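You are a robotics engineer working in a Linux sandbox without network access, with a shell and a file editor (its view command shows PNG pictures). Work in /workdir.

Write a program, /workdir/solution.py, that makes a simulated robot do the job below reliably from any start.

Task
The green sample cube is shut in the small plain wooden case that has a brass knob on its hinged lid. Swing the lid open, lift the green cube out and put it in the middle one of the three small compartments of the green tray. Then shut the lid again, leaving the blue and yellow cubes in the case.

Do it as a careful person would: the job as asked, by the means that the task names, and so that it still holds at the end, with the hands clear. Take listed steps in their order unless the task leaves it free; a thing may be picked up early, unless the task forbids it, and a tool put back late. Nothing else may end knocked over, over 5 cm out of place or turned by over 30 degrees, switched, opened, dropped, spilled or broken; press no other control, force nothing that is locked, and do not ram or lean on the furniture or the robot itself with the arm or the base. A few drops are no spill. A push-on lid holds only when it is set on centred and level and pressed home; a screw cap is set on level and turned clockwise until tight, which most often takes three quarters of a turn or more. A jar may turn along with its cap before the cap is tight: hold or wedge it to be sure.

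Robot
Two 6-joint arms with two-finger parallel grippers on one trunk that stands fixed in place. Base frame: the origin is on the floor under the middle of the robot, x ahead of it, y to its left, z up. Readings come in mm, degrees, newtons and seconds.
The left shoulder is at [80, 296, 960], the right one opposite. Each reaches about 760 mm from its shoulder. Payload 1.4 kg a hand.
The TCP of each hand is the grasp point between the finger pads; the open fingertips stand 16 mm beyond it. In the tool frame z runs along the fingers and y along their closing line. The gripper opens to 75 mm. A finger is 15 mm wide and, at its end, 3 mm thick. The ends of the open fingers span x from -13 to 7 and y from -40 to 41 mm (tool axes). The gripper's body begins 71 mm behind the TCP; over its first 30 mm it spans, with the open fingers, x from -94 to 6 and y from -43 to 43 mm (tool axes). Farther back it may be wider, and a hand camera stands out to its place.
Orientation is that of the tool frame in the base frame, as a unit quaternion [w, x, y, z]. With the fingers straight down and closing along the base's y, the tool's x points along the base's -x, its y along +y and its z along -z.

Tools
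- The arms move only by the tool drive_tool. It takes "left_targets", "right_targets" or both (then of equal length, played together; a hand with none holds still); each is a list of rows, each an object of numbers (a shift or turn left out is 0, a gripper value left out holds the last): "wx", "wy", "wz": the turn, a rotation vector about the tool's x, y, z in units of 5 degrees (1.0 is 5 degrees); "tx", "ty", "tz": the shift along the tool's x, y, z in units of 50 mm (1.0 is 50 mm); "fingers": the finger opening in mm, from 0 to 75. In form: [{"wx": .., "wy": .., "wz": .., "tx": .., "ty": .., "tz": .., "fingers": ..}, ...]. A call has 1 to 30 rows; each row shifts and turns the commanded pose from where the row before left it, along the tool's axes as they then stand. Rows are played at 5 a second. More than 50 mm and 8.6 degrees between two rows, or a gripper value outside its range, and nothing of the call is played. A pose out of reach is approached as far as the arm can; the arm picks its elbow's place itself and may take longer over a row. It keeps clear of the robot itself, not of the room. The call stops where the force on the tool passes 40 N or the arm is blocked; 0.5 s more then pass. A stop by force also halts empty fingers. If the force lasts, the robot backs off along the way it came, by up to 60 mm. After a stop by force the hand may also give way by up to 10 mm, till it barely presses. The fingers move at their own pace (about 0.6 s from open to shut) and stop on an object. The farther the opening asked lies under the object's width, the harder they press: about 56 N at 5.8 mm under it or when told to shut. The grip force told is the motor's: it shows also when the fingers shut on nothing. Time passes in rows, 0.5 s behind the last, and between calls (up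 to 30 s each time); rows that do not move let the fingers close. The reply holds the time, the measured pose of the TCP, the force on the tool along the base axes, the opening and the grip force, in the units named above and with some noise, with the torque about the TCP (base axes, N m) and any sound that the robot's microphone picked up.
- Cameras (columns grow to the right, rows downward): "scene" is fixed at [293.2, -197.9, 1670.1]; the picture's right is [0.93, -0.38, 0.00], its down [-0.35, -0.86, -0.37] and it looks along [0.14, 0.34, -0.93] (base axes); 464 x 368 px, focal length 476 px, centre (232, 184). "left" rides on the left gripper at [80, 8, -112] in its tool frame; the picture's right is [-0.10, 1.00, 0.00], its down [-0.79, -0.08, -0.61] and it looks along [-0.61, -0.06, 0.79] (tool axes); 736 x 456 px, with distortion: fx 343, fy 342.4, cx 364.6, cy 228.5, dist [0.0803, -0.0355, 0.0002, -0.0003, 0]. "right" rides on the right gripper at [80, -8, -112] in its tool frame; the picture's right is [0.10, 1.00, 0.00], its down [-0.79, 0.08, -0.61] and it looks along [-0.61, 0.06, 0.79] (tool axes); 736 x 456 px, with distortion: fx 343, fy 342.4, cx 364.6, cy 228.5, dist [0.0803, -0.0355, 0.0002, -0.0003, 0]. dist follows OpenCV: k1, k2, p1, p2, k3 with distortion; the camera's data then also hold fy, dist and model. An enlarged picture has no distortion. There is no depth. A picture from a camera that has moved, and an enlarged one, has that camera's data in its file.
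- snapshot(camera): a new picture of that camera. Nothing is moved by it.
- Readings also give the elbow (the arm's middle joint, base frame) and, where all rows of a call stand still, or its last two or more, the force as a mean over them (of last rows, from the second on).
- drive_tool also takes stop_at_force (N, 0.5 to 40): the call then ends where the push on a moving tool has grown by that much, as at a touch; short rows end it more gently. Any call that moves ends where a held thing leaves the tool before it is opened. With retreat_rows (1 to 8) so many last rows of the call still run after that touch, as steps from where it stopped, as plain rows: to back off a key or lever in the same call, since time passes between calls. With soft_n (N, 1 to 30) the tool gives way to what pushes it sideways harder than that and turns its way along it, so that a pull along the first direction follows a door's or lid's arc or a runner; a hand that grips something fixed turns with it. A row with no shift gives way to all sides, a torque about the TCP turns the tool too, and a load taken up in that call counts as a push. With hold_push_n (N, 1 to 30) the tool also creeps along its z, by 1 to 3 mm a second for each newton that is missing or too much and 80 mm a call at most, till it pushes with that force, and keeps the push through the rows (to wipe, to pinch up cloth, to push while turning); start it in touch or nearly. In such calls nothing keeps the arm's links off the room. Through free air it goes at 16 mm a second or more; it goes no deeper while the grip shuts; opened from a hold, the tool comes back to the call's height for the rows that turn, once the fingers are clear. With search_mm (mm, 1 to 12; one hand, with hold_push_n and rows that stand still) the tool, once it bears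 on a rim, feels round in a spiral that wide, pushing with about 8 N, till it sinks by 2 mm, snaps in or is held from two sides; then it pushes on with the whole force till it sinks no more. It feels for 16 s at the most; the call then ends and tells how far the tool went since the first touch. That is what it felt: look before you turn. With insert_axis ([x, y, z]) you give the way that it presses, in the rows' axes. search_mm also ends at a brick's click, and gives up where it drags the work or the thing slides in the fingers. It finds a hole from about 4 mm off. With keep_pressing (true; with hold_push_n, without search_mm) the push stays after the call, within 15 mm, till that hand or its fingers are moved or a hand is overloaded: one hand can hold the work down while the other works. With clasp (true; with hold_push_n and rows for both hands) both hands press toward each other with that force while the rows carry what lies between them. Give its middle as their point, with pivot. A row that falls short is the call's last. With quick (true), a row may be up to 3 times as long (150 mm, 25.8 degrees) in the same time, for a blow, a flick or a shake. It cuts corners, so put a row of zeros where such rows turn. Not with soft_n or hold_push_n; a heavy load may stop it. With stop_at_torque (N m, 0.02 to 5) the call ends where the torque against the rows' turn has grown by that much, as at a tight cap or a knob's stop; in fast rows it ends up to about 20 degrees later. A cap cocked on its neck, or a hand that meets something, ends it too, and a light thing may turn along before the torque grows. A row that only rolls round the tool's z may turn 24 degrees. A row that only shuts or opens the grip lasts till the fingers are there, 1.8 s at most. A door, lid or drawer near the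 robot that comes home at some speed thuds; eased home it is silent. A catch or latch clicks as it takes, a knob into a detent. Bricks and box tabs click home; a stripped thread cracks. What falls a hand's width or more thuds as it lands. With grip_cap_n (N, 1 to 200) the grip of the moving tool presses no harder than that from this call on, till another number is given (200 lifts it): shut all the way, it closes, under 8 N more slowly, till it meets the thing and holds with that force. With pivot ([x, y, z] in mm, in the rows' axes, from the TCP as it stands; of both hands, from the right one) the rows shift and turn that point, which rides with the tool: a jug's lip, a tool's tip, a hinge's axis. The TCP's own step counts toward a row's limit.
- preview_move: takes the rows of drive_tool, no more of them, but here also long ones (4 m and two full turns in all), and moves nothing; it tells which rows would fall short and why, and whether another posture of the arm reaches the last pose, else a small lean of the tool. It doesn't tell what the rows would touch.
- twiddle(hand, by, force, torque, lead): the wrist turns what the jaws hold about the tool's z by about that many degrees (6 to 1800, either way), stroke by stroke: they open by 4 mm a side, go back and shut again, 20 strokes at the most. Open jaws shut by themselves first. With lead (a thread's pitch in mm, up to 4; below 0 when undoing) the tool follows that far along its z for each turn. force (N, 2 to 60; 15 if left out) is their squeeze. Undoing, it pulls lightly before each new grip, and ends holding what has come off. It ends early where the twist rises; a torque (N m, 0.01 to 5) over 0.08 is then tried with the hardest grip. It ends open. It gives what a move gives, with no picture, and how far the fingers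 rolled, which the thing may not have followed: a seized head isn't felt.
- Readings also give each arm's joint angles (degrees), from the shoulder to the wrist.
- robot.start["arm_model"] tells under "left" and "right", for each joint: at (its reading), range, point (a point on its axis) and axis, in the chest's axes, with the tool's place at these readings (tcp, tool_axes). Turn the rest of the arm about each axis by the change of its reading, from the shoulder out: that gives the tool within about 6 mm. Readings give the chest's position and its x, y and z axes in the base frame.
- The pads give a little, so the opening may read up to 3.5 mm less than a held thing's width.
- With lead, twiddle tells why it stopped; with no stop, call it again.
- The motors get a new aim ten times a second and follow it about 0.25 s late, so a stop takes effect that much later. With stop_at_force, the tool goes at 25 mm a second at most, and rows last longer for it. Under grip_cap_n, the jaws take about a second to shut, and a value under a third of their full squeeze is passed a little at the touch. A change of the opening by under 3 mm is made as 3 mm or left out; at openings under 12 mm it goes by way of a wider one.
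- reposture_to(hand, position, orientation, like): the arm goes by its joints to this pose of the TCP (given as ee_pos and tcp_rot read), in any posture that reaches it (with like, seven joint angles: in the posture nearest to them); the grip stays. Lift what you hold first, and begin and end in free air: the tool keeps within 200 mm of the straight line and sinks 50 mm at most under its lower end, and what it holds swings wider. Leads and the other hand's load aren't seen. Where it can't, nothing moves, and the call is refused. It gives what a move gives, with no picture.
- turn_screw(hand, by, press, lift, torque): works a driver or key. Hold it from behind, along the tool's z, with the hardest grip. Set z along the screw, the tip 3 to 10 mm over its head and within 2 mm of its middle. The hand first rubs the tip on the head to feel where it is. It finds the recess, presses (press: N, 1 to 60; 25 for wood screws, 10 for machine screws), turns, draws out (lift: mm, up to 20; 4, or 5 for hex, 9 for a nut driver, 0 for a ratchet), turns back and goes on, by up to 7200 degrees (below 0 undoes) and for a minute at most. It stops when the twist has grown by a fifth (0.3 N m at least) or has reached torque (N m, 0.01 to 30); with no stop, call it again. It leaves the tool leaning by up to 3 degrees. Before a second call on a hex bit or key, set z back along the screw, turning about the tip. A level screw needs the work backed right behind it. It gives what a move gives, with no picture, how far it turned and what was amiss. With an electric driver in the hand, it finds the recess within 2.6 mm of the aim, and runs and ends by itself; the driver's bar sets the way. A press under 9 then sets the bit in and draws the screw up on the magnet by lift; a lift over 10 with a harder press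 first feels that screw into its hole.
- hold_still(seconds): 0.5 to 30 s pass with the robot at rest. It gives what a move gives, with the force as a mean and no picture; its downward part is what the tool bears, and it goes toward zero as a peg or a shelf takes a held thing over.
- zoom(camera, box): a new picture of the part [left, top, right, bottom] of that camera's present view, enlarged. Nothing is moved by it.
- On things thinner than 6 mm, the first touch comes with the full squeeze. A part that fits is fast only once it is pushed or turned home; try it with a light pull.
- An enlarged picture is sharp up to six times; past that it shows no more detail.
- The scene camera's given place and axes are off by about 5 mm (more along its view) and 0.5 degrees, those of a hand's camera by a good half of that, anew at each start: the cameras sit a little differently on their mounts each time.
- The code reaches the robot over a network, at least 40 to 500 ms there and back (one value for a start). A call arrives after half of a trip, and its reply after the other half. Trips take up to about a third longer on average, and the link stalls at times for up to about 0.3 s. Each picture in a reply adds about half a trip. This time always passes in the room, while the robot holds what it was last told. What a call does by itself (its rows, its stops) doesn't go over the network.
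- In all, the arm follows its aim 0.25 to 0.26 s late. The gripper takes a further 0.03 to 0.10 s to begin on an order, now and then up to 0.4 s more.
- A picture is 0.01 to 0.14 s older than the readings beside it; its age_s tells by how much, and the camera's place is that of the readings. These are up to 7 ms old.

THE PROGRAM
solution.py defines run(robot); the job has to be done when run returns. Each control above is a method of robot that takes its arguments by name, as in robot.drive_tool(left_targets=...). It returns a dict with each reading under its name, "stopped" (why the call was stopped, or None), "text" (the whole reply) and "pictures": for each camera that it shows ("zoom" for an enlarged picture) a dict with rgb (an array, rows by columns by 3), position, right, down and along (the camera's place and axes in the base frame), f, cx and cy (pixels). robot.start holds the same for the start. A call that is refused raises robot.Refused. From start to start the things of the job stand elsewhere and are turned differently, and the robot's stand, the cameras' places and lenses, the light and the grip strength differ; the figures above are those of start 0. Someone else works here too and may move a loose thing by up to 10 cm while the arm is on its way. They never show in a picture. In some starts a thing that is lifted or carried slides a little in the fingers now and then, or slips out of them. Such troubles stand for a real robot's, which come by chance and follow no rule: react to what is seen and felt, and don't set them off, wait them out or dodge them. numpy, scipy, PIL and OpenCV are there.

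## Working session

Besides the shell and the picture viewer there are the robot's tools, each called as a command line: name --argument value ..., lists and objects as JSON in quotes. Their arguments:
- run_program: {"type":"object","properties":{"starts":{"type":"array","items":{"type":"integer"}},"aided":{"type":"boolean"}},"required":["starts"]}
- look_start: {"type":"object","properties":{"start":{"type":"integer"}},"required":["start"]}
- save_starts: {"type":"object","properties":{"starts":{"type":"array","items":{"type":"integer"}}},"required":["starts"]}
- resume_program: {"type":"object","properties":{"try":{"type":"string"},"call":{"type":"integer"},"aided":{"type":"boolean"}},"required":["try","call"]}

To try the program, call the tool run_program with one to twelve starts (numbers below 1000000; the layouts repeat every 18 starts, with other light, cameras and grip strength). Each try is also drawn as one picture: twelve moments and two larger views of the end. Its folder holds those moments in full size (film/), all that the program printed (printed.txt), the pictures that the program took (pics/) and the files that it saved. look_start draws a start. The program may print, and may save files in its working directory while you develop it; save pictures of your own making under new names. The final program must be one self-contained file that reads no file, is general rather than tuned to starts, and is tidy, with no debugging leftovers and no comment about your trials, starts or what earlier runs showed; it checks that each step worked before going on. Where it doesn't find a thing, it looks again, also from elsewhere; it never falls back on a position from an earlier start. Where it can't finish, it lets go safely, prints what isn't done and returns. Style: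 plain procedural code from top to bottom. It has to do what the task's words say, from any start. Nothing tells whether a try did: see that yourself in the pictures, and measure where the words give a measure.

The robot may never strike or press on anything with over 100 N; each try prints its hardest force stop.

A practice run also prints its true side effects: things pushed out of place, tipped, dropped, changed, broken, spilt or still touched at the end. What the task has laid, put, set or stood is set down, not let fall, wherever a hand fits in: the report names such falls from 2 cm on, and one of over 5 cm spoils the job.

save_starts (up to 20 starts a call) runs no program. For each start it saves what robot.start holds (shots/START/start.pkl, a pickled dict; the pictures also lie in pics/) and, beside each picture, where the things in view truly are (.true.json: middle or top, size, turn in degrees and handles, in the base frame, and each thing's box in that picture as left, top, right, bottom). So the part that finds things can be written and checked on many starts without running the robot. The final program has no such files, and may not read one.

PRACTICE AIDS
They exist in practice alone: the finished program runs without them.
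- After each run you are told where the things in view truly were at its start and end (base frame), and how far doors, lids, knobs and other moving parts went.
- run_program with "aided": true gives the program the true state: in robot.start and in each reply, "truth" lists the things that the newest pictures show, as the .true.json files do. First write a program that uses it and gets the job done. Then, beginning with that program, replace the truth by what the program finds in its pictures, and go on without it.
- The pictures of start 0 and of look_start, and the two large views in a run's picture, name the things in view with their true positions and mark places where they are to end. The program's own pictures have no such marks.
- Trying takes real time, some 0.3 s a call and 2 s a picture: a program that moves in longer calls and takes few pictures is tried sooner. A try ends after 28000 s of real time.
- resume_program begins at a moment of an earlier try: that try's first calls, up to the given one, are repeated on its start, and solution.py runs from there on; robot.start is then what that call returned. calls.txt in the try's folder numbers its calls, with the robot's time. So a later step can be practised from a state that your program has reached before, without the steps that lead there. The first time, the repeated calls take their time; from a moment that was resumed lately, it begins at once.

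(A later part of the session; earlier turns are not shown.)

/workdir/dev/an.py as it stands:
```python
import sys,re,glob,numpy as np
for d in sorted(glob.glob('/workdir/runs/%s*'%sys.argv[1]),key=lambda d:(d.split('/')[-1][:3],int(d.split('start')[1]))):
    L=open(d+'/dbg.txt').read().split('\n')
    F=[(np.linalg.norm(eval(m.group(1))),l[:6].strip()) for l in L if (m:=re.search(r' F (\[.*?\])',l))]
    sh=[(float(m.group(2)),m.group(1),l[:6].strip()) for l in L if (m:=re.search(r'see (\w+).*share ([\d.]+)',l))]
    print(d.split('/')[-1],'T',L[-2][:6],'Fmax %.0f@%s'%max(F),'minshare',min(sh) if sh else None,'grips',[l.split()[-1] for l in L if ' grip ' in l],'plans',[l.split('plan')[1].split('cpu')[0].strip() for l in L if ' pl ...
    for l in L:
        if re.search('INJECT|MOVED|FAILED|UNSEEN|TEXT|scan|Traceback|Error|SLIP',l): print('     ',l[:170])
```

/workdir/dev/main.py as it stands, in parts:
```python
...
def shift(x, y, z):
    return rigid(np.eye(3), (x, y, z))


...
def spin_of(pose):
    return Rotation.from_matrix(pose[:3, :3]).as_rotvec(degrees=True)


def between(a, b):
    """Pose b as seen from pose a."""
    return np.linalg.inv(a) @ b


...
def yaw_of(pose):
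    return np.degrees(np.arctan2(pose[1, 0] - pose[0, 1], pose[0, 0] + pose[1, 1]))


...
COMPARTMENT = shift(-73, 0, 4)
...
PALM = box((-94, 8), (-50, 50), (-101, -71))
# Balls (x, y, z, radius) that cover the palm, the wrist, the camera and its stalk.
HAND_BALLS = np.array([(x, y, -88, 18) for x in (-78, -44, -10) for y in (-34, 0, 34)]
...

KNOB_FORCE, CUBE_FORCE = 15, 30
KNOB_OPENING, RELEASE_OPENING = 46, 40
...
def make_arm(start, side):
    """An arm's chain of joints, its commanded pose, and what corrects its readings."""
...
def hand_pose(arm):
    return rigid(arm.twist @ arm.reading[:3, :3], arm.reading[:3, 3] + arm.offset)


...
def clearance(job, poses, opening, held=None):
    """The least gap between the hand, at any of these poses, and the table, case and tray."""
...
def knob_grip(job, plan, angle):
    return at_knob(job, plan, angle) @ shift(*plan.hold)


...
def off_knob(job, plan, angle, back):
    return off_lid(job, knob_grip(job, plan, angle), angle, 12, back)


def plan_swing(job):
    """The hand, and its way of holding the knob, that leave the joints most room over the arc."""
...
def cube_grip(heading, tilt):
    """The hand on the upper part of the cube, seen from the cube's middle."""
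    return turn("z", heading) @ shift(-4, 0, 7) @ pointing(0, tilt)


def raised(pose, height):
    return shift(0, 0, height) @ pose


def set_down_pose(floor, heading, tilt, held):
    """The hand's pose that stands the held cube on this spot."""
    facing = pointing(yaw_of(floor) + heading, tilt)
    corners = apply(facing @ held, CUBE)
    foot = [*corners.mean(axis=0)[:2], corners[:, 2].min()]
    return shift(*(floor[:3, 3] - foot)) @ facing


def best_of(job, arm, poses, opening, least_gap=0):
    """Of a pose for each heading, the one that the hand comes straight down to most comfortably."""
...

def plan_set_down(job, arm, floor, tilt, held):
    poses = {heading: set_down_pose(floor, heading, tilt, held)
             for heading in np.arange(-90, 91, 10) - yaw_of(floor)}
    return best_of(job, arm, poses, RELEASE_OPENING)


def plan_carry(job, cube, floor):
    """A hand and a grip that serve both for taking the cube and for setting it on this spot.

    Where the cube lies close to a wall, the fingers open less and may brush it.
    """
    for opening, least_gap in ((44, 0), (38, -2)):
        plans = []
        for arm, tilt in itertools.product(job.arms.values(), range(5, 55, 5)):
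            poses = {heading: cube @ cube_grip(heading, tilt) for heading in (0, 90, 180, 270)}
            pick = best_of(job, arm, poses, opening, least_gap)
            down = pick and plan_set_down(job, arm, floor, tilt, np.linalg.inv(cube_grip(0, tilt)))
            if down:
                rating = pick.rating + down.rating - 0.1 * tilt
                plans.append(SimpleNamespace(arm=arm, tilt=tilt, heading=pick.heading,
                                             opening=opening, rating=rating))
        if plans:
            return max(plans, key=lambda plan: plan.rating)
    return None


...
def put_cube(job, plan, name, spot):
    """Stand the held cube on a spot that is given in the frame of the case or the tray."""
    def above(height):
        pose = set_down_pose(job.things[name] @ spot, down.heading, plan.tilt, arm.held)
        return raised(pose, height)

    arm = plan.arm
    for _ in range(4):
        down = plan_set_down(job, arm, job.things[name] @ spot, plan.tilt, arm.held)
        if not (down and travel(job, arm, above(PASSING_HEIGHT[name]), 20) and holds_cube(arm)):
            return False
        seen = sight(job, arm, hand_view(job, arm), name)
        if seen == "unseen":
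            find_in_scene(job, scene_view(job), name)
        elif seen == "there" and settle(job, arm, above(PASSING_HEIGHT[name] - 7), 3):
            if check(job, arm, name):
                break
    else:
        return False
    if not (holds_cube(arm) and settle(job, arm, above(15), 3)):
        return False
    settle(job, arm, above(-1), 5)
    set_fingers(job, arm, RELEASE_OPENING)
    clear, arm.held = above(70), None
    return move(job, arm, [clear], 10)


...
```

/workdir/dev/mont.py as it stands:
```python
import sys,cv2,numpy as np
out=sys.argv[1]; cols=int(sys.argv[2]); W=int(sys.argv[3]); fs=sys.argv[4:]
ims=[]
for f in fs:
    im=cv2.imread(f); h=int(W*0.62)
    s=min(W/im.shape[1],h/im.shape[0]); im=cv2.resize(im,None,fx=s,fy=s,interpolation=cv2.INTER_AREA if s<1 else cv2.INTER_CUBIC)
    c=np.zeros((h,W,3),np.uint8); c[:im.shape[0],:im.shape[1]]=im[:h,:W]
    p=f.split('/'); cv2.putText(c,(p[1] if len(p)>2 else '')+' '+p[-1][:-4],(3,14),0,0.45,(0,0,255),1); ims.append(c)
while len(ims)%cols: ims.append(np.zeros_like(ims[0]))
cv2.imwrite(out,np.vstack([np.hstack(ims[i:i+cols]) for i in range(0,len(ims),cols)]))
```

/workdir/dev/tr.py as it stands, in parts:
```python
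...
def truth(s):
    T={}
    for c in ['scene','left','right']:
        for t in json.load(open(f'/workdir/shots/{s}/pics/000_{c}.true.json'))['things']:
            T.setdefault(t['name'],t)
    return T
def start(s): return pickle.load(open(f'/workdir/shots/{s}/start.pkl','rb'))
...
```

run_program --starts '[200,201,202,203,204,205,206,300,306,307]' --aided true

```text
start 200: the program ran to its end; ended at 183 s after 108 calls; force stops 0; side effects: none; picture: runs/022_start200/film.png
truly, at the start (base frame, mm): cube case lid middle [590.0, 171.0, 802.0], turned to -0.0 degrees (shut 0.0, open 105.0); tray's small middle compartment top [487.0, -150.0, 754.0], turned -90.0 degrees; cube case middle [590.0, 170.0, 774.0], turned 180.0 degrees; compartment tray middle [560.0, -150.0, 767.0], turned -90.0 degrees
truly, at the end (base frame, mm): cube case lid middle [588.0, 170.0, 802.0], turned to -0.0 degrees (shut 0.0, open 105.0); cube middle [485.0, -151.0, 769.0], turned 150.0 degrees; tray's small middle compartment top [487.0, -150.0, 754.0], turned -90.0 degrees
truly, parts that move: cube case lid turns from 0 (shut) to 105 (open) degrees: -0 at the start, -0 to 105 on the way, -0 at the end; read key slides from 0 (shut) to 2 (open) mm: -0 at the start, -0 to -0 on the way, -0 at the end; turntable key slides from 0 (shut) to 2 (open) mm: -0 at the start, -0 to -0 on the way, -0 at the end
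FAULT drop 0.69 0
Done: the green cube is in its compartment and the lid is shut.

start 201: the program ran to its end; ended at 158 s after 100 calls; force stops 0; side effects: none; picture: runs/022_start201/film.png
truly, at the start (base frame, mm): cube case lid middle [540.0, 121.0, 802.0], turned to -0.0 degrees (shut 0.0, open 105.0); tray's small middle compartment top [437.0, -200.0, 754.0], turned -90.0 degrees; cube case middle [540.0, 120.0, 774.0], turned -180.0 degrees; compartment tray middle [510.0, -200.0, 767.0], turned -90.0 degrees
truly, at the end (base frame, mm): cube case lid middle [525.0, 104.0, 802.0], turned to -0.0 degrees (shut 0.0, open 105.0); cube middle [438.0, -203.0, 769.0], turned -107.0 degrees; tray's small middle compartment top [437.0, -200.0, 754.0], turned -90.0 degrees; cube middle [624.0, -469.0, 765.0], turned -90.0 degrees; cube middle [624.0, -508.0, 765.0], turned -87.0 degrees; cube middle [626.0, -431.0, 765.0], turned -96.0 degrees; compartment tray middle [510.0, -200.0, 767.0], turned -90.0 degrees
truly, parts that move: cube case lid turns from 0 (shut) to 105 (open) degrees: -0 at the start, -0 to 105 on the way, -0 at the end; read key slides from 0 (shut) to 2 (open) mm: -0 at the start, -0 to -0 on the way, -0 at the end; turntable key slides from 0 (shut) to 2 (open) mm: -0 at the start, -0 to -0 on the way, -0 at the end
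FAULT drop 0.51 0
Done: the green cube is in its compartment and the lid is shut.

start 202: the program ran to its end; ended at 160 s after 103 calls; force stops 0; side effects: none; picture: runs/022_start202/film.png
truly, at the start (base frame, mm): cube case lid middle [540.0, 171.0, 802.0], turned to -0.0 degrees (shut 0.0, open 105.0); tray's small middle compartment top [437.0, -150.0, 754.0], turned -90.0 degrees; cube case middle [540.0, 170.0, 774.0], turned 180.0 degrees; compartment tray middle [510.0, -150.0, 767.0], turned -90.0 degrees
truly, at the end (base frame, mm): cube case lid middle [534.0, 171.0, 802.0], turned to -0.0 degrees (shut 0.0, open 105.0); cube middle [438.0, -151.0, 769.0], turned 160.0 degrees; tray's small middle compartment top [437.0, -150.0, 754.0], turned -90.0 degrees; cube middle [485.0, 192.0, 770.0], turned -90.0 degrees; cube middle [624.0, -458.0, 765.0], turned -88.0 degrees; cube middle [626.0, -497.0, 765.0], turned -87.0 degrees; cube middle [624.0, -419.0, 765.0], turned -90.0 degrees; cube middle [626.0, -381.0, 765.0], turned -96.0 degrees
truly, parts that move: cube case lid turns from 0 (shut) to 105 (open) degrees: -0 at the start, -0 to 105 on the way, -0 at the end; read key slides from 0 (shut) to 2 (open) mm: -0 at the start, -0 to -0 on the way, -0 at the end; turntable key slides from 0 (shut) to 2 (open) mm: -0 at the start, -0 to -0 on the way, -0 at the end
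FAULT drop 0.35 1
Done: the green cube is in its compartment and the lid is shut.

start 203: the program ran to its end; ended at 210 s after 124 calls; force stops 0; side effects: none; picture: runs/022_start203/film.png
truly, at the start (base frame, mm): cube case lid middle [490.0, 121.0, 802.0], turned to -0.0 degrees (shut 0.0, open 105.0); tray's small middle compartment top [387.0, -200.0, 754.0], turned -90.0 degrees; compartment tray middle [460.0, -200.0, 767.0], turned -90.0 degrees; cube case middle [490.0, 120.0, 774.0], turned 180.0 degrees
truly, at the end (base frame, mm): cube case lid middle [488.0, 118.0, 802.0], turned to -0.0 degrees (shut 0.0, open 105.0); cube middle [386.0, -204.0, 769.0], turned 59.0 degrees; tray's small middle compartment top [387.0, -201.0, 754.0], turned -90.0 degrees; cube middle [574.0, -469.0, 765.0], turned -90.0 degrees; cube middle [576.0, -431.0, 765.0], turned -96.0 degrees; cube middle [573.0, -508.0, 765.0], turned -88.0 degrees; cube middle [576.0, -547.0, 765.0], turned -87.0 degrees; compartment tray middle [460.0, -201.0, 767.0], turned -90.0 degrees; cube middle [439.0, 138.0, 770.0], turned -88.0 degrees; sorting board middle [610.0, 360.0, 758.0], turned -90.0 degrees
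truly, parts that move: cube case lid turns from 0 (shut) to 105 (open) degrees: -0 at the start, -0 to 105 on the way, -0 at the end; read key slides from 0 (shut) to 2 (open) mm: -0 at the start, -0 to -0 on the way, -0 at the end; turntable key slides from 0 (shut) to 2 (open) mm: -0 at the start, -0 to -0 on the way, -0 at the end
FAULT drop 0.82 1
Done: the green cube is in its compartment and the lid is shut.

start 204: the program ran to its end; ended at 154 s after 106 calls; force stops 0; side effects: none; picture: runs/022_start204/film.png
truly, at the start (base frame, mm): cube case lid middle [590.0, 171.0, 802.0], turned to -0.0 degrees (shut 0.0, open 105.0); tray's small middle compartment top [487.0, -150.0, 754.0], turned -90.0 degrees; cube case middle [590.0, 170.0, 774.0], turned 180.0 degrees; compartment tray middle [560.0, -150.0, 767.0], turned -90.0 degrees
truly, at the end (base frame, mm): cube case lid middle [588.0, 169.0, 802.0], turned to -0.0 degrees (shut 0.0, open 105.0); cube middle [487.0, -148.0, 769.0], turned 90.0 degrees; tray's small middle compartment top [487.0, -150.0, 754.0], turned -90.0 degrees
truly, parts that move: cube case lid turns from 0 (shut) to 105 (open) degrees: -0 at the start, -0 to 105 on the way, -0 at the end; read key slides from 0 (shut) to 2 (open) mm: -0 at the start, -0 to -0 on the way, -0 at the end; turntable key slides from 0 (shut) to 2 (open) mm: -0 at the start, -0 to -0 on the way, -0 at the end
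FAULT drop 0.89 1
Done: the green cube is in its compartment and the lid is shut.

start 205: the program ran to its end; ended at 218 s after 117 calls; force stops 0; side effects: none; picture: runs/022_start205/film.png
truly, at the start (base frame, mm): cube case lid middle [540.0, 121.0, 802.0], turned to -0.0 degrees (shut 0.0, open 105.0); tray's small middle compartment top [437.0, -200.0, 754.0], turned -90.0 degrees; cube case middle [540.0, 120.0, 774.0], turned -180.0 degrees; compartment tray middle [510.0, -200.0, 767.0], turned -90.0 degrees
truly, at the end (base frame, mm): cube case lid middle [543.0, 121.0, 802.0], turned to -0.0 degrees (shut 0.0, open 105.0); cube middle [442.0, -202.0, 769.0], turned -109.0 degrees; tray's small middle compartment top [437.0, -200.0, 754.0], turned -90.0 degrees; cube middle [624.0, -469.0, 765.0], turned -90.0 degrees; compartment tray middle [510.0, -200.0, 767.0], turned -90.0 degrees; cube middle [626.0, -431.0, 765.0], turned -96.0 degrees; cube middle [624.0, -508.0, 765.0], turned -87.0 degrees; cube middle [626.0, -547.0, 765.0], turned -87.0 degrees
truly, parts that move: cube case lid turns from 0 (shut) to 105 (open) degrees: -0 at the start, -0 to 105 on the way, -0 at the end; read key slides from 0 (shut) to 2 (open) mm: -0 at the start, -0 to -0 on the way, -0 at the end; turntable key slides from 0 (shut) to 2 (open) mm: -0 at the start, -0 to -0 on the way, -0 at the end
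FAULT drop 0.41 0
Done: the green cube is in its compartment and the lid is shut.

start 206: the program ran to its end; ended at 174 s after 101 calls; force stops 0; side effects: none; picture: runs/022_start206/film.png
truly, at the start (base frame, mm): cube case lid middle [490.0, 121.0, 802.0], turned to -0.0 degrees (shut 0.0, open 105.0); tray's small middle compartment top [387.0, -200.0, 754.0], turned -90.0 degrees; cube case middle [490.0, 120.0, 774.0], turned 180.0 degrees; compartment tray middle [460.0, -200.0, 767.0], turned -90.0 degrees; read key middle [658.0, 112.0, 776.0], slid to -0.0 (shut 0.0, open 2.0)
truly, at the end (base frame, mm): cube case lid middle [486.0, 121.0, 802.0], turned to -0.0 degrees (shut 0.0, open 105.0); cube middle [392.0, -202.0, 769.0], turned -110.0 degrees; tray's small middle compartment top [387.0, -200.0, 754.0], turned -90.0 degrees; cube middle [574.0, -469.0, 765.0], turned -90.0 degrees; cube middle [573.0, -508.0, 765.0], turned -88.0 degrees; cube middle [576.0, -431.0, 765.0], turned -96.0 degrees; cube middle [576.0, -547.0, 765.0], turned -87.0 degrees; compartment tray middle [460.0, -200.0, 767.0], turned -90.0 degrees; sorting board middle [610.0, 360.0, 758.0], turned -90.0 degrees; cube middle [437.0, 141.0, 770.0], turned -89.0 degrees
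truly, parts that move: cube case lid turns from 0 (shut) to 105 (open) degrees: -0 at the start, -0 to 105 on the way, -0 at the end; read key slides from 0 (shut) to 2 (open) mm: -0 at the start, -0 to -0 on the way, -0 at the end; turntable key slides from 0 (shut) to 2 (open) mm: -0 at the start, -0 to -0 on the way, -0 at the end
FAULT drop 0.35 1
Done: the green cube is in its compartment and the lid is shut.

start 300: the program ran to its end; ended at 165 s after 103 calls; force stops 0; side effects: none; picture: runs/022_start300/film.png
truly, at the start (base frame, mm): cube case lid middle [540.0, 121.0, 802.0], turned to -0.0 degrees (shut 0.0, open 105.0); tray's small middle compartment top [437.0, -200.0, 754.0], turned -90.0 degrees; compartment tray middle [510.0, -200.0, 767.0], turned -90.0 degrees; cube case middle [540.0, 120.0, 774.0], turned 180.0 degrees
truly, at the end (base frame, mm): cube case lid middle [535.0, 120.0, 802.0], turned to -0.0 degrees (shut 0.0, open 105.0); cube middle [438.0, -204.0, 769.0], turned -110.0 degrees; tray's small middle compartment top [437.0, -200.0, 754.0], turned -90.0 degrees; compartment tray middle [510.0, -200.0, 767.0], turned -90.0 degrees; cube middle [624.0, -469.0, 765.0], turned -90.0 degrees; cube middle [626.0, -431.0, 765.0], turned -96.0 degrees; cube middle [623.0, -508.0, 765.0], turned -88.0 degrees; cube middle [626.0, -547.0, 765.0], turned -87.0 degrees
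truly, parts that move: cube case lid turns from 0 (shut) to 105 (open) degrees: -0 at the start, -0 to 105 on the way, -0 at the end; read key slides from 0 (shut) to 2 (open) mm: -0 at the start, -0 to -0 on the way, -0 at the end; turntable key slides from 0 (shut) to 2 (open) mm: -0 at the start, -0 to -0 on the way, -0 at the end
FAULT drop 0.41 1
Done: the green cube is in its compartment and the lid is shut.

start 306: the program ran to its end; ended at 195 s after 111 calls; force stops 0; side effects: none; picture: runs/022_start306/film.png
truly, at the start (base frame, mm): cube case lid middle [540.0, 171.0, 802.0], turned to -0.0 degrees (shut 0.0, open 105.0); tray's small middle compartment top [437.0, -150.0, 754.0], turned -90.0 degrees; cube case middle [540.0, 170.0, 774.0], turned 180.0 degrees; compartment tray middle [510.0, -150.0, 767.0], turned -90.0 degrees
truly, at the end (base frame, mm): cube case lid middle [536.0, 170.0, 802.0], turned to -0.0 degrees (shut 0.0, open 105.0); cube middle [440.0, -151.0, 769.0], turned -89.0 degrees; tray's small middle compartment top [437.0, -150.0, 754.0], turned -90.0 degrees; cube middle [488.0, 191.0, 770.0], turned -90.0 degrees; cube middle [624.0, -458.0, 765.0], turned -88.0 degrees; cube middle [624.0, -419.0, 765.0], turned -90.0 degrees; cube middle [626.0, -497.0, 765.0], turned -87.0 degrees; cube middle [626.0, -381.0, 765.0], turned -96.0 degrees; cube middle [488.0, 147.0, 770.0], turned -89.0 degrees
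truly, parts that move: cube case lid turns from 0 (shut) to 105 (open) degrees: -0 at the start, -0 to 105 on the way, -0 at the end; read key slides from 0 (shut) to 2 (open) mm: -0 at the start, -0 to -0 on the way, -0 at the end; turntable key slides from 0 (shut) to 2 (open) mm: -0 at the start, -0 to -0 on the way, -0 at the end
FAULT drop 0.27 1
Done: the green cube is in its compartment and the lid is shut.

start 307: the program ran to its end; ended at 171 s after 100 calls; force stops 0; side effects: none; picture: runs/022_start307/film.png
truly, at the start (base frame, mm): cube case lid middle [490.0, 121.0, 802.0], turned to -0.0 degrees (shut 0.0, open 105.0); tray's small middle compartment top [387.0, -200.0, 754.0], turned -90.0 degrees; cube case middle [490.0, 120.0, 774.0], turned 180.0 degrees; compartment tray middle [460.0, -200.0, 767.0], turned -90.0 degrees; read key middle [658.0, 112.0, 776.0], slid to -0.0 (shut 0.0, open 2.0)
truly, at the end (base frame, mm): cube case lid middle [487.0, 115.0, 802.0], turned to -0.0 degrees (shut 0.0, open 105.0); cube middle [391.0, -201.0, 769.0], turned -110.0 degrees; tray's small middle compartment top [387.0, -200.0, 754.0], turned -90.0 degrees; cube middle [574.0, -469.0, 765.0], turned -90.0 degrees; cube middle [573.0, -508.0, 765.0], turned -88.0 degrees; cube middle [576.0, -431.0, 765.0], turned -96.0 degrees; cube middle [576.0, -547.0, 765.0], turned -87.0 degrees; compartment tray middle [460.0, -200.0, 767.0], turned -90.0 degrees; cube middle [438.0, 134.0, 770.0], turned -88.0 degrees; sorting board middle [610.0, 360.0, 758.0], turned -90.0 degrees
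truly, parts that move: cube case lid turns from 0 (shut) to 105 (open) degrees: -0 at the start, -0 to 105 on the way, -0 at the end; read key slides from 0 (shut) to 2 (open) mm: -0 at the start, -0 to -0 on the way, -0 at the end; turntable key slides from 0 (shut) to 2 (open) mm: -0 at the start, -0 to -0 on the way, -0 at the end
FAULT drop 0.42 1
Done: the green cube is in its compartment and the lid is shut.
```

```bash
cd /workdir && python dev/an.py 022 | cut -c1-220
```

```text
022_start200 T  180.3 Fmax 16@84.5 minshare (0.81, 'tray', '101.8') grips ['17.1', '29.4', '29.4', '17.1'] plans ['left -30 72', "('left', 45)", "('right', 5)", 'left -30 78']
        76.6   INJECT drop [461.1 -16.1 868.9] 104.34851318835486
        84.5  put_cube FAILED
       173.5    TEXT None ['heard: thud']
022_start201 T  155.8 Fmax 16@57.9 minshare (0.76, 'tray', '92.3') grips ['17.0', '29.3', '29.3', '17.0'] plans ['left -30 78', "('right', 50)", "('right', 25)", 'left -15 84']
        68.0   INJECT drop [404.8  19.2 915.1] 105.0
        69.4   TEXT None ['heard: thud']
        75.8  put_cube FAILED
       149.3    TEXT None ['heard: thud']
022_start202 T  157.6 Fmax 10@59.8 minshare (0.87, 'case', '94.2') grips ['17.1', '29.4', '29.4', '17.1'] plans ['left -30 72', "('left', 30)", "('right', 30)", 'left -30 78']
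        66.2   INJECT drop [391.7 174.1 840.8] 104.95977117412768
        74.9  put_cube FAILED
022_start203 T  207.7 Fmax 13@73.8 minshare (0.8, 'case', '24.8') grips ['17.1', '29.3', '29.3', '29.3', '17.5'] plans ['left -30 78', "('left', 35)", "('right', 5)", "('right', 5)", 'left -30 78']
        68.0   INJECT drop [ 372.1 -105.6  831.8] 104.84237584676154
        73.8  put_cube FAILED
        97.2   travel FAILED [ 391.8 -196.5  830.7] cpu 18.3
        97.2  put_cube FAILED
022_start204 T  151.9 Fmax 16@74.3 minshare (0.91, 'tray', '89.2') grips ['17.1', '29.4', '29.3', '17.3'] plans ['left -30 72', "('left', 40)", "('right', 50)", 'left -30 72']
        69.0   INJECT drop [ 473.5 -105.1  847.1] 104.73739519909846
        74.3  put_cube FAILED
022_start205 T  214.6 Fmax 11@62.2 minshare (0.86, 'case', '68.3') grips ['17.2', '29.3', '29.3', '17.2'] plans ['left -30 78', "('right', 50)", "('right', 30)", "('right', 30)", 'left -30 78']
        79.7   INJECT drop [408.4  52.5 909.3] 105.0
        80.9   TEXT None ['heard: thud']
        88.4  put_cube FAILED
       111.3   move r FAILED [414.1  53.4 794.9] 1 err [ 6.2  1.8 15.8] q [ 51.  48.  74.  36. 118.  52.] F [-6.4, -5.1, 6.6] open 44.9
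       113.7  take_cube FAILED
       207.7    TEXT None ['heard: thud']
022_start206 T  171.4 Fmax 17@80.7 minshare (0.78, 'case', '28.1') grips ['17.1', '29.3', '29.3', '17.1'] plans ['left -30 78', "('left', 35)", "('right', 30)", 'left -30 78']
        71.9   INJECT drop [361.8  86.3 837.5] 104.96910882337691
        80.7  put_cube FAILED
022_start300 T  162.8 Fmax 13@54.5 minshare (0.91, 'case', '54.5') grips ['17.2', '29.2', '29.4', '17.3'] plans ['left -30 78', "('right', 50)", "('right', 30)", 'left -30 78']
        71.2   INJECT drop [422.3  56.9 915.2] 105.0
        72.2   TEXT None ['heard: thud']
        79.2  put_cube FAILED
022_start306 T  191.2 Fmax 15@118.9 minshare (0.79, 'case', '105.2') grips ['17.2', '29.2', '29.4', '17.2'] plans ['left -30 72', "('left', 45)", "('left', 40)", 'left -30 72']
        76.5   INJECT drop [443.6 184.2 842.1] 104.92678217082184
        85.9  put_cube FAILED
022_start307 T  168.9 Fmax 13@62.2 minshare (0.91, 'case', '100.0') grips ['17.2', '29.2', '29.2', '17.2'] plans ['left -30 78', "('right', 45)", "('right', 35)", 'left -30 78']
        73.6   INJECT drop [370.5  54.1 918.4] 104.78668246708732
        74.7   TEXT None ['heard: thud']
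        81.9  put_cube FAILED
       162.8    TEXT None ['heard: thud']
```

```bash
cd /workdir && sed -n '/INJECT/,$p' runs/022_start201/dbg.txt | grep -E "scene|see case|plan|>>" | cut -c1-150; echo; sed -n '/INJECT/,$p' runs/022_start203/dbg.txt | sed -n '8,48p' | cut -c1-150
```

```text
  75.8  >> survey
  78.4   scene case [541.4 114.9 752.8] yaw -0.4 lid 104.8 cpu 0.7
  78.4   scene tray [ 511.4 -202.8  754.5] yaw -0.7 lid 104.8 cpu 0.2
  78.4   scene cube [409.3  21.3 772.4] yaw 88.8 lid 104.8 cpu 0.3
  78.4  plan ('right', 25) cpu 2.5
  78.4  >> take_cube
  99.5  >> put_cube
 110.3  >> survey
 112.7   scene case [534.1  99.3 751.2] yaw 10.7 lid 104.9 cpu 1.1
 112.7   scene tray [ 511.4 -202.8  754.6] yaw -0.7 lid 104.9 cpu 0.3
 112.7   scene cube [ 439.7 -205.1  771.8] yaw 72.4 lid 104.9 cpu 0.5
 112.7  >> swing_lid
 112.7   plan left -15 84 cpu 1.2
 112.7   >> take_knob
 121.9    see case same [534.1  99.3 751.2] yaw 10.7 lid 105.3 n 136 share 0.96 twist [-0.3  0.4  0.3] offset [ 5.5 -0.5 -2.9] img 18 
 126.5    see case same [534.1  99.3 751.2] yaw 10.7 lid 105.1 n 149 share 0.97 twist [-0.6 -0.  -0.2] offset [ 3.  -2.9 -1.8] img 19 
 129.3    see case same [534.1  99.3 751.2] yaw 10.7 lid 105.3 n 149 share 0.97 twist [-0.4 -0.3  0.1] offset [ 5.9 -2.6 -2.4] img 20 
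 132.6   >> follow_arc
 135.0    see case same [534.1  99.3 751.2] yaw 10.7 lid 79.7 n 132 share 0.98 twist [-0.   0.3  0.5] offset [ 5.4 -2.2 -2.3] img 21 
 137.8    see case same [534.1  99.3 751.2] yaw 10.7 lid 54.1 n 135 share 0.97 twist [-1.1  0.7  0.4] offset [ 6.1 -1.2 -1.6] img 22 
 140.7    see case same [534.1  99.3 751.2] yaw 10.7 lid 31.2 n 155 share 0.97 twist [-0.9  0.5  0.2] offset [ 4.5 -3.  -1.4] img 23 
 143.3    see case same [534.1  99.3 751.2] yaw 10.7 lid 10.4 n 134 share 0.95 twist [-1.   0.7  0.2] offset [ 5.4 -3.6 -0.2] img 24 
 152.9  >> survey
 155.8   scene case [529.2  99.7 755.3] yaw 9.8 lid 0.0 cpu 0.7
 155.8   scene tray [ 511.4 -202.9  754.4] yaw -0.7 lid 0.0 cpu 0.3
 155.8   scene cube [ 439.7 -205.1  771.8] yaw 71.9 lid 0.0 cpu 0.5

  78.2   scene cube [ 387.4 -130.7  778.3] yaw 23.3 lid 104.5 cpu 0.4
  78.2  plan ('right', 5) cpu 1.6
  78.2  >> take_cube
  87.1   move r ok [ 391.7 -140.7  910. ] 1 err [-3.8 -0.2 -3.4] q [ 30.  22.  94.  64.  85. -84.] F [-5.5, -3.4, -1.0] open 74.9
  87.1   see tray same [ 465.5 -199.8  758.2] yaw 0.7 lid 0.0 n 126 share 1.00 twist [-3.4  1.5 -1.1] offset [  5.2 -11.9   7.7] img 12 
  87.1   see cube same [ 387.3 -131.7  778.4] yaw 23.3 lid 0.0 n 46 share 1.00 twist [-3.4  1.5 -1.1] offset [  5.2 -11.9   7.7] img 13 
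  90.5   move r ok [ 388.9 -135.4  835.4] 1 err [-0.2  0.3 -1. ] q [ 32.  27. 107.  43.  83. -82.] F [-1.9, -2.9, 2.4] open 44.1
  90.5   see tray same [ 465.5 -199.8  758.2] yaw 0.7 lid 0.0 n 84 share 1.00 twist [-3.7  1.8 -1. ] offset [  5.1 -13.7   6.6] img 14 
  90.5   see cube same [ 387.3 -131.5  778.3] yaw 23.2 lid 0.0 n 61 share 0.98 twist [-3.7  1.8 -1. ] offset [  5.1 -13.7   6.6] img 15 
  92.4   move r ok [ 388.9 -135.1  813.3] 1 err [ 0.7  1.3 -0.6] q [ 32.  29. 108.  38.  82. -82.] F [-1.2, -0.3, 1.9] open 44.1
  93.8   move r ok [ 388.9 -135.1  785.3] 1 err [-0.3  0.6  0.2] q [ 32.  32. 110.  33.  83. -82.] F [-0.4, -0.7, 1.4] open 44.1
  95.2   grip 29.3
  97.2   move r ok [ 388.9 -135.1  847.3] 1 err [-4.7  0.1 -1.3] q [ 33.  25. 106.  45.  83. -82.] F [1.0, -0.2, -2.0] open 29.3
  97.2  >> put_cube
  97.2   travel FAILED [ 391.8 -196.5  830.7] cpu 18.3
  97.2  put_cube FAILED
  97.2  >> put_cube
 121.3   move r ok [ 387.8 -105.5  830.7] 1 err [-1.6 -0.3 -1.7] q [ 28.  32. 100.  43.  92.  57.] F [4.2, 3.0, -0.4] open 29.3
 121.3      truth [('ent tray', [460.0, -201.0, 767.0], -90.0)]
 121.3   see tray same [ 465.5 -199.8  758.2] yaw 0.7 lid 0.0 n 151 share 0.98 twist [-3.4  1.9 -0.9] offset [ 5.2 -8.4  4.3] img 16 ('held', array([-
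 122.6   move r ok [ 387.5 -105.4  831.8] 1 err [-0.9 -0.7  0.2] q [ 28.  30. 101.  43.  92.  57.] F [6.0, 3.2, -2.3] open 29.3
 122.6   see tray same [ 465.5 -199.8  758.2] yaw 0.7 lid 0.0 n 160 share 0.99 twist [-3.3  1.9 -1. ] offset [ 5.  -7.8  4.3] img 17 ('held', array([-
 124.4   move r ok [ 387.9 -105.7  803.1] 1 err [0.5 0.7 0.4] q [ 28.  34. 102.  38.  92.  56.] F [-0.2, 0.3, 0.1] open 29.3
 125.6   move r ok [ 387.9 -105.7  787.1] 1 err [ 0.3  0.4 -0.6] q [ 28.  36. 104.  34.  92.  56.] F [0.4, -0.1, 1.4] open 29.3
 129.0   move r ok [ 387.9 -105.7  858.1] 1 err [-1.1 -2.5 -1.9] q [27. 29. 98. 48. 92. 56.] F [2.5, 2.1, -2.1] open 40.3
 129.0  >> survey
 132.0    move r ok [ 269.9 -469.9 1009.2] 1 err [-2.  -2.8 -3.2] q [-39.  -1.  99.  75.  80. -40.] F [-4.2, 4.1, -3.9] open 40.3
 132.0   scene case [492.  118.5 753.9] yaw 1.3 lid 104.5 cpu 1.0
 132.0   scene tray [ 465.4 -200.3  758.3] yaw 0.8 lid 104.5 cpu 0.3
 132.0   scene cube [ 391.2 -108.4  778.3] yaw 60.3 lid 104.5 cpu 0.5
 132.0  plan ('right', 5) cpu 3.6
 132.0  >> take_cube
 142.2   move r ok [ 381.7 -103.   910. ] 1 err [-7.6  0.4  0.1] q [29. 23. 93. 58. 92. 57.] F [-6.6, -5.1, -2.0] open 74.9
 142.2   see tray same [ 465.4 -200.3  758.3] yaw 0.8 lid 0.0 n 173 share 0.99 twist [-3.3  1.9 -1.1] offset [  5.9 -10.5   5.3] img 18 
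 142.2   see cube same [ 390.2 -108.4  778.1] yaw 60.8 lid 0.0 n 48 share 1.00 twist [-3.3  1.9 -1.1] offset [  5.9 -10.5   5.3] img 19 
 146.6   move r ok [ 386.7 -106.4  835.1] 1 err [-1.7  0.2 -2.8] q [ 28.  31. 100.  43.  92.  56.] F [-0.3, 0.6, 1.1] open 44.1
 146.6   see tray same [ 465.4 -200.3  758.3] yaw 0.8 lid 0.0 n 146 share 0.95 twist [-3.6  1.8 -0.9] offset [ 5.1 -8.8  4.9] img 20 
 146.6   see cube same [ 390.  -108.   777.7] yaw 60.5 lid 0.0 n 62 share 1.00 twist [-3.6  1.8 -0.9] offset [ 5.1 -8.8  4.9] img 21 
 148.5   move r ok [ 386.6 -106.   812.7] 1 err [ 1.2 -0.2 -1.4] q [ 27.  33. 102.  38.  92.  56.] F [-0.3, 0.9, 1.3] open 44.1
 149.9   move r ok [ 386.6 -106.   784.7] 1 err [-0.9  0.2  1. ] q [ 28.  36. 104.  34.  92.  56.] F [-0.1, -0.3, 2.7] open 44.1
 151.3   grip 29.3
```

```bash
cd /workdir && sed -n '/INJECT/,$p' runs/022_start205/dbg.txt | sed -n '8,36p' | cut -c1-160
```

```text
  91.1   scene tray [ 502.5 -206.1  750. ] yaw -0.5 lid 104.5 cpu 0.2
  91.1   scene cube [418.4  52.7 764.8] yaw -8.2 lid 104.5 cpu 0.6
  91.1  plan ('right', 30) cpu 1.1
  91.1  >> take_cube
 102.0   move r ok [374.9  59.  886.1] 1 err [-1.1 -1.2 -2.1] q [ 55.  40.  69.  54. 118.  58.] F [-2.6, -3.8, 0.9] open 74.6
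 102.0   see case same [534.9 112.5 745.2] yaw -0.2 lid 105.0 n 148 share 0.96 twist [-0.3  2.3 -2.4] offset [ -0.6 -18.2 -12.4] img 12 
 102.0   see cube same [412.6  53.4 765.2] yaw -8.5 lid 0.0 n 53 share 1.00 twist [-0.3  2.3 -2.4] offset [ -0.6 -18.2 -12.4] img 13 
 107.3   move r ok [408.7  54.  822.2] 1 err [0.3 0.5 1.8] q [ 52.  47.  72.  41. 117.  54.] F [-6.0, -5.8, 1.3] open 44.8
 107.3   see case same [534.9 112.5 745.2] yaw -0.2 lid 105.0 n 143 share 0.91 twist [-0.4  2.2 -2.1] offset [ -2.9 -16.5 -12.6] img 14 
 107.3   see cube same [418.   52.8 759.9] yaw -8.4 lid 0.0 n 62 share 1.00 twist [-0.4  2.2 -2.1] offset [ -2.9 -16.5 -12.6] img 15 
 109.9   move r ok [414.1  53.4 794.9] 1 err [ 2.5  3.5 17.7] q [ 51.  48.  73.  38. 118.  53.] F [-4.4, -0.6, 6.6] open 44.9
 111.3   move r FAILED [414.1  53.4 794.9] 1 err [ 6.2  1.8 15.8] q [ 51.  48.  74.  36. 118.  52.] F [-6.4, -5.1, 6.6] open 44.9
 113.7   move r ok [414.1  53.4 828.9] 1 err [ -3.8  -5.2 -18.8] q [ 50.  49.  72.  42. 114.  52.] F [-6.8, -7.8, 0.7] open 44.8
 113.7  take_cube FAILED
 113.7  >> survey
 117.8    move r ok [ 270.  -469.9 1009. ] 2 err [ 10.6  -5.4 -11.9] q [-33.   2.  94.  77.  86. -35.] F [-5.5, 4.7, -4.6] open 44.8
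 119.0      truth [('case lid', [547.0, 41.0, 856.0], 105.0)]
 119.0   scene case [540.2 114.1 742.4] yaw 1.3 lid 104.7 cpu 1.0
 119.0   scene tray [ 502.5 -206.1  750. ] yaw -0.5 lid 104.7 cpu 0.3
 119.0   scene cube [418.4  52.8 764.8] yaw -8.3 lid 104.7 cpu 0.6
 119.0  plan ('right', 30) cpu 2.8
 119.0  >> take_cube
 131.4   move r ok [374.9  59.1 886.1] 1 err [ 0.2 -1.1 -0.8] q [ 55.  40.  70.  52. 117.  57.] F [-3.4, -7.5, -1.8] open 74.8
 131.4      truth [('ube case', [544.0, 120.0, 774.0], -178.0)]
 131.4   see case same [540.2 114.1 742.4] yaw 1.3 lid 105.2 n 153 share 0.99 twist [-0.4  2.4 -2.3] offset [ -0.8 -17.5 -15.3] img 16 
 131.4   see cube same [411.7  54.1 763.7] yaw -8.3 lid 0.0 n 55 share 1.00 twist [-0.4  2.4 -2.3] offset [ -0.8 -17.5 -15.3] img 17 
 136.7   move r ok [407.7  54.7 820.7] 1 err [ 0.4 -0.1 -0.4] q [ 52.  47.  73.  41. 117.  53.] F [-0.8, 0.3, 1.5] open 45.4
 136.7   see case same [540.2 114.1 742.4] yaw 1.3 lid 105.0 n 139 share 0.90 twist [-0.3  2.4 -2.1] offset [ -2.5 -15.9 -15. ] img 18 
 136.7   see cube same [417.3  53.7 758.6] yaw -8.5 lid 0.0 n 63 share 1.00 twist [-0.3  2.4 -2.1] offset [ -2.5 -15.9 -15. ] img 19 
```

```bash
cd /workdir && ls runs/022_start205/film runs/022_start201/film; python dev/mont.py /tmp/m.png 2 640 runs/022_start205/d14.jpg runs/022_start201/d14.jpg $(ls runs/022_start205/film/*scene* 2>/dev/null| sed -n 7p) $(ls runs/022_start201/film/*scene* 2>/dev/null| sed -n 8p); sed -n '/INJECT/,$p' runs/022_start201/dbg.txt | sed -n '10,26p' | cut -c1-160
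```

```text
runs/022_start201/film:
00_0s.png
01_5s.png
02_23s.png
03_36s.png
04_45s.png
05_68s.png
06_79s.png
07_96s.png
08_110s.png
09_122s.png
10_149s.png
11_158s.png

runs/022_start205/film:
00_0s.png
01_13s.png
02_33s.png
03_51s.png
04_68s.png
05_88s.png
06_105s.png
07_119s.png
08_142s.png
09_163s.png
10_194s.png
11_218s.png
  78.4  plan ('right', 25) cpu 2.5
  78.4  >> take_cube
  88.1   move r ok [371.5  22.1 896.9] 1 err [-2.  -1.1 -1.1] q [ 49.  32.  82.  50. 108.  47.] F [-5.4, -7.1, -2.1] open 74.9
  88.1   see tray same [ 511.4 -202.8  754.5] yaw -0.7 lid 0.0 n 120 share 0.98 twist [ 0.  -0.4 -0.7] offset [ 1.3 -2.2  3.1] img 12 
  88.1   see cube same [407.1  21.8 770.8] yaw 89.1 lid 0.0 n 46 share 1.00 twist [ 0.  -0.4 -0.7] offset [ 1.3 -2.2  3.1] img 13 
  92.3   move r ok [403.1  21.9 827.8] 1 err [-0.  -0.3  0.4] q [ 46.  41.  84.  37. 107.  44.] F [-1.4, -1.0, 1.1] open 44.9
  92.3   see tray same [ 511.4 -202.8  754.5] yaw -0.7 lid 0.0 n 78 share 0.76 twist [0.8 1.6 2. ] offset [-11.6   1.7  16.6] img 14 
  92.3   see cube same [395.7  26.9 780.1] yaw 91.3 lid 0.0 n 60 share 1.00 twist [0.8 1.6 2. ] offset [-11.6   1.7  16.6] img 15 
  94.6   move r ok [391.7  26.8 815.1] 1 err [-0.4 -0.  -0.1] q [ 47.  44.  87.  31. 109.  44.] F [0.6, -0.4, 1.4] open 44.9
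  96.0   move r ok [391.7  26.8 787.1] 1 err [-0.1  0.7  0.6] q [ 47.  47.  88.  27. 110.  44.] F [0.8, -0.3, 3.2] open 44.9
  97.5   grip 29.3
  99.5   move r ok [391.7  26.8 849.1] 1 err [-0.3 -3.3 -5.6] q [ 47.  41.  85.  37. 110.  44.] F [-0.3, 0.3, -3.1] open 29.3
  99.5  >> put_cube
 102.7   move r ok [ 434.  -200.4  826.6] 1 err [1.1 0.1 0.4] q [ 17.  27. 113.  19. 106.  36.] F [4.4, 0.9, -0.4] open 29.3
 102.7      truth [('case lid', [544.0, 25.0, 856.0], 105.0), ('ube case', [529.0, 102.0, 774.0], -169.0)]
 102.7   see tray same [ 511.4 -202.8  754.5] yaw -0.7 lid 0.0 n 167 share 0.93 twist [ 0.2 -0.7 -0.7] offset [-0.6 -1.   5.3] img 16 ('held', array([ 0. , -0.1
 104.4   move r ok [ 437.9 -201.6  815.1] 1 err [-0.1 -0.9 -0.1] q [ 17.  26. 113.  20. 104.  34.] F [1.1, 0.3, -2.4] open 29.3
```

```bash
cd /workdir && python dev/mont.py /tmp/m.png 2 640 runs/022_start205/d14.jpg runs/022_start201/d14.jpg runs/022_start205/film/06_105s.png runs/022_start201/film/07_96s.png
```

```text
(no output)
```

View /tmp/m.png

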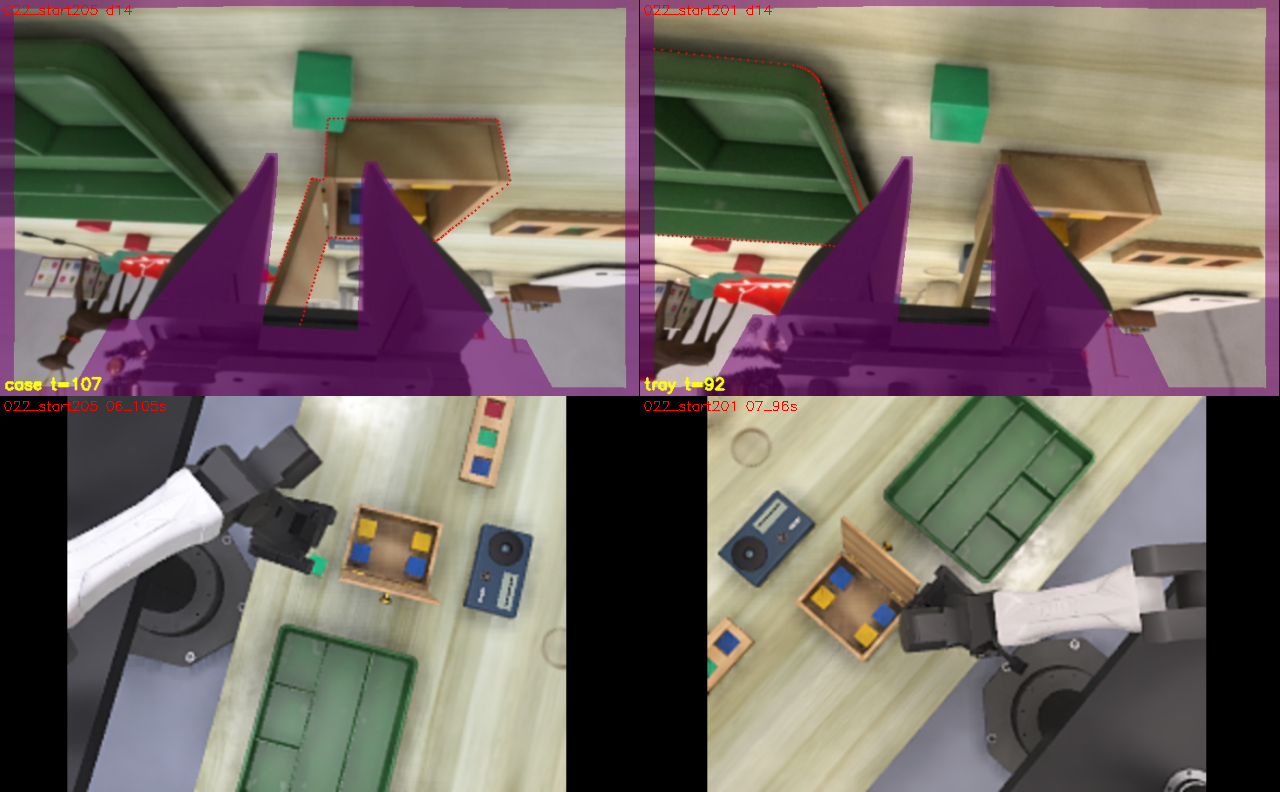

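```bash
cd /workdir && cat dev/t18.py; ls shots | head -40 | tr '\n' ' '
```

```text
from main import *; from tr import start,truth
from multiprocessing import Pool
def one(seed):
    rng=np.random.default_rng(seed); s=seed%18
    d=start(s); job=SimpleNamespace(things={},known={},table=750,lid=105,arms={k:make_arm(d,k) for k in('left','right')}); c=truth(s)['cube case']['centre'][:2]
    job.things['case']=shift(*c,750); tray=job.things['tray']=shift(c[0]-30,c[1]-320,750)
    while True:
        yaw=rng.normal(0,20); r=15*(abs(np.cos(np.radians(yaw)))+abs(np.sin(np.radians(yaw))))
        if seed%3: x,y=rng.uniform(-107+r,-38-r),rng.uniform(50+r,138-r); cube=tray@shift(x,y,19)@turn('z',yaw)
        else: x,y=rng.uniform(-160,-77-r),rng.uniform(-150,30); cube=job.things['case']@shift(x,y,15)@turn('z',yaw)
        break
    p=plan_carry(job,cube,tray@COMPARTMENT)
    return ('tray' if seed%3 else 'table',round(x),round(y),round(yaw),p and (p.arm.side,p.tilt,p.opening))
if __name__=='__main__':
    with Pool(2) as P: R=P.map(one,range(90))
    for k in('tray','table'): print(k,{o:sum((r[-1] and r[-1][2])==o for r in R if r[0]==k) for o in(44,38,None)})
    print([r[:4] for r in R if r[-1] is None])
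0 1 10 11 12 13 14 15 16 17 18 19 2 20 21 22 23 24 25 26 27 28 29 3 30 31 32 33 34 35 4 5 5003 6 7 777777 8 9 
```

```bash
cd /workdir/dev && cat > t19.py <<'E'
import main; from main import *; from tr import start,truth
from multiprocessing import Pool
def body_gap(job,poses):
    keep=main.hand_balls; main.hand_balls=lambda o,h:main.HAND_BALLS
    g=clearance(job,poses,44); main.hand_balls=keep; return round(g)
def one(s):
    d=start(s); job=SimpleNamespace(things={},known={},table=750,lid=105,arms={k:make_arm(d,k) for k in('left','right')}); c=truth(s)['cube case']['centre'][:2]
    job.things['case']=shift(*c,750); tray=job.things['tray']=shift(c[0]-30,c[1]-320,750)
    cube=job.things['case']@shift(0,0,20); p=plan_carry(job,cube,tray@COMPARTMENT)
    pose=cube@cube_grip(p.heading,p.tilt); held=np.linalg.inv(cube_grip(0,p.tilt))
    dn=plan_set_down(job,p.arm,tray@COMPARTMENT,p.tilt,held); dp=set_down_pose(tray@COMPARTMENT,dn.heading,p.tilt,held)
    sw=plan_swing(job); g=[]
    for a in (0,105):
        job.lid=a; g+=[body_gap(job,[knob_grip(job,sw,a)]),body_gap(job,[off_knob(job,sw,a,110)])]
    return s,p.arm.side[0],p.tilt,p.heading,'pick',body_gap(job,[raised(pose,h) for h in(0,30,62)]),round(clearance(job,[pose],44),1),'far',body_gap(job,[raised(pose,45)@shift(0,0,-80)]),'down',round(dn.heading),body_gap(job,[dp]),'knob',g
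if __name__=='__main__':
    with Pool(2) as P:
        for r in P.map(one,range(18)): print(*r)
E
python t19.py
```

```text
0 l 45 0 pick 20 7.7 far 61 down 0 34 knob [66, 170, 37, 104]
1 r 45 0 pick 20 7.7 far 61 down 0 34 knob [66, 170, 29, 117]
2 l 45 0 pick 20 7.7 far 61 down -10 34 knob [66, 170, 37, 104]
3 l 45 0 pick 20 7.7 far 61 down -20 34 knob [66, 170, 29, 117]
4 l 45 0 pick 20 7.7 far 61 down 0 34 knob [66, 170, 37, 104]
5 r 45 0 pick 20 7.7 far 61 down 0 34 knob [66, 170, 29, 117]
6 l 45 0 pick 20 7.7 far 61 down -10 34 knob [66, 170, 37, 104]
7 l 45 0 pick 20 7.7 far 61 down -20 34 knob [66, 170, 29, 117]
8 r 45 0 pick 20 7.7 far 61 down 0 34 knob [66, 170, 29, 117]
9 l 45 0 pick 20 7.7 far 61 down -10 34 knob [66, 170, 37, 104]
10 l 45 0 pick 20 7.7 far 61 down -20 34 knob [66, 170, 29, 117]
11 l 45 0 pick 20 7.7 far 61 down -20 34 knob [66, 170, 29, 117]
12 l 45 0 pick 20 7.7 far 61 down -20 34 knob [66, 170, 29, 117]
13 l 45 0 pick 20 7.7 far 61 down -20 34 knob [66, 170, 29, 117]
14 l 45 0 pick 20 7.7 far 61 down -20 34 knob [66, 170, 29, 117]
15 l 45 0 pick 20 7.7 far 61 down -20 34 knob [66, 170, 29, 117]
16 l 45 0 pick 20 7.7 far 61 down -20 34 knob [66, 170, 29, 117]
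17 l 45 0 pick 20 7.7 far 61 down -20 34 knob [66, 170, 29, 117]
```

```bash
cd /workdir/dev && cp main.py main_v021.py && (time python t18.py) 2>&1 | head -4 && python - <<'E'
s=open('main.py').read()
old=s[s.index('# Balls (x, y, z, radius) that cover the palm'):s.index('KNOB_FORCE, CUBE_FORCE')]
new='''# Balls (x, y, z, radius) that amply cover the palm, the wrist, the camera and its stalk.
HAND_BALLS = np.array([(x, y, -88, 31) for x in (-78, -44, -10) for y in (-34, 0, 34)]
                      + [(-44, 0, -130, 52), (-44, 0, -170, 57), (25, 0, -125, 14),
                         (50, 0, -125, 14), (88, 0, -122, 26)], float)

'''
open('main.py','w').write(s.replace(old,new))
E
python t18.py; python t19.py | sort -u -k2
```

```text
tray {44: 54, 38: 4, None: 2}
table {44: 30, 38: 0, None: 0}
[('tray', -89, 67, 5), ('tray', -88, 118, -17)]

tray {44: 54, 38: 4, None: 2}
table {44: 30, 38: 0, None: 0}
[('tray', -89, 67, 5), ('tray', -88, 118, -17)]
2 l 45 0 pick 7 6.7 far 48 down -10 30 knob [53, 158, 24, 91]
3 l 45 270 pick 17 7.7 far 130 down -20 29 knob [53, 158, 16, 104]
0 l 45 270 pick 17 7.7 far 130 down 0 31 knob [53, 158, 24, 91]
1 r 45 0 pick 7 6.7 far 48 down 0 31 knob [53, 158, 16, 104]
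```

```bash
cd /workdir/dev && python - <<'E'
s=open('main.py').read()
old=s[s.index('def plan_set_down'):s.index('def plan_carry')]
new='''def plan_set_down(job, arm, hand, floor, tilt, held):
    """The heading for setting the cube down, of those that the wrist can turn to from this pose."""
    poses = {heading: set_down_pose(floor, heading, tilt, held)
             for heading in np.arange(-90, 91, 10) - yaw_of(floor)}
    poses = {heading: pose for heading, pose in poses.items()
             if np.linalg.norm(spin_of(between(hand, pose))) < 120}
    return best_of(job, arm, poses, RELEASE_OPENING)


'''
s=s.replace(old,new)
old='''            down = pick and plan_set_down(job, arm, floor, tilt, np.linalg.inv(cube_grip(0, tilt)))
'''
new='''            held = np.linalg.inv(cube_grip(0, tilt))
            down = pick and plan_set_down(job, arm, poses[pick.heading], floor, tilt, held)
'''
assert old in s; s=s.replace(old,new)
old='''        down = plan_set_down(job, arm, job.things[name] @ spot, plan.tilt, arm.held)
'''
new='''        down = plan_set_down(job, arm, hand_pose(arm), job.things[name] @ spot, plan.tilt, arm.held)
'''
assert old in s; s=s.replace(old,new)
open('main.py','w').write(s)
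E
awk 'length>100' main.py; python t18.py; sed -i 's/plan_set_down(job,p.arm,tray/plan_set_down(job,p.arm,pose,tray/' t19.py; python t19.py | sort -u -k2
cd .. && (cat dev/main.py dev/harness.py; echo "_SALT=11; _KINDS=['drop']"; cat dev/faults.py) > solution.py
```

```text
tray {44: 54, 38: 4, None: 2}
table {44: 30, 38: 0, None: 0}
[('tray', -89, 67, 5), ('tray', -88, 118, -17)]
2 l 45 0 pick 7 6.7 far 48 down -10 30 knob [53, 158, 24, 91]
3 l 45 270 pick 17 7.7 far 130 down -20 29 knob [53, 158, 16, 104]
0 l 45 270 pick 17 7.7 far 130 down 0 31 knob [53, 158, 24, 91]
1 r 45 0 pick 7 6.7 far 48 down 0 31 knob [53, 158, 16, 104]
```

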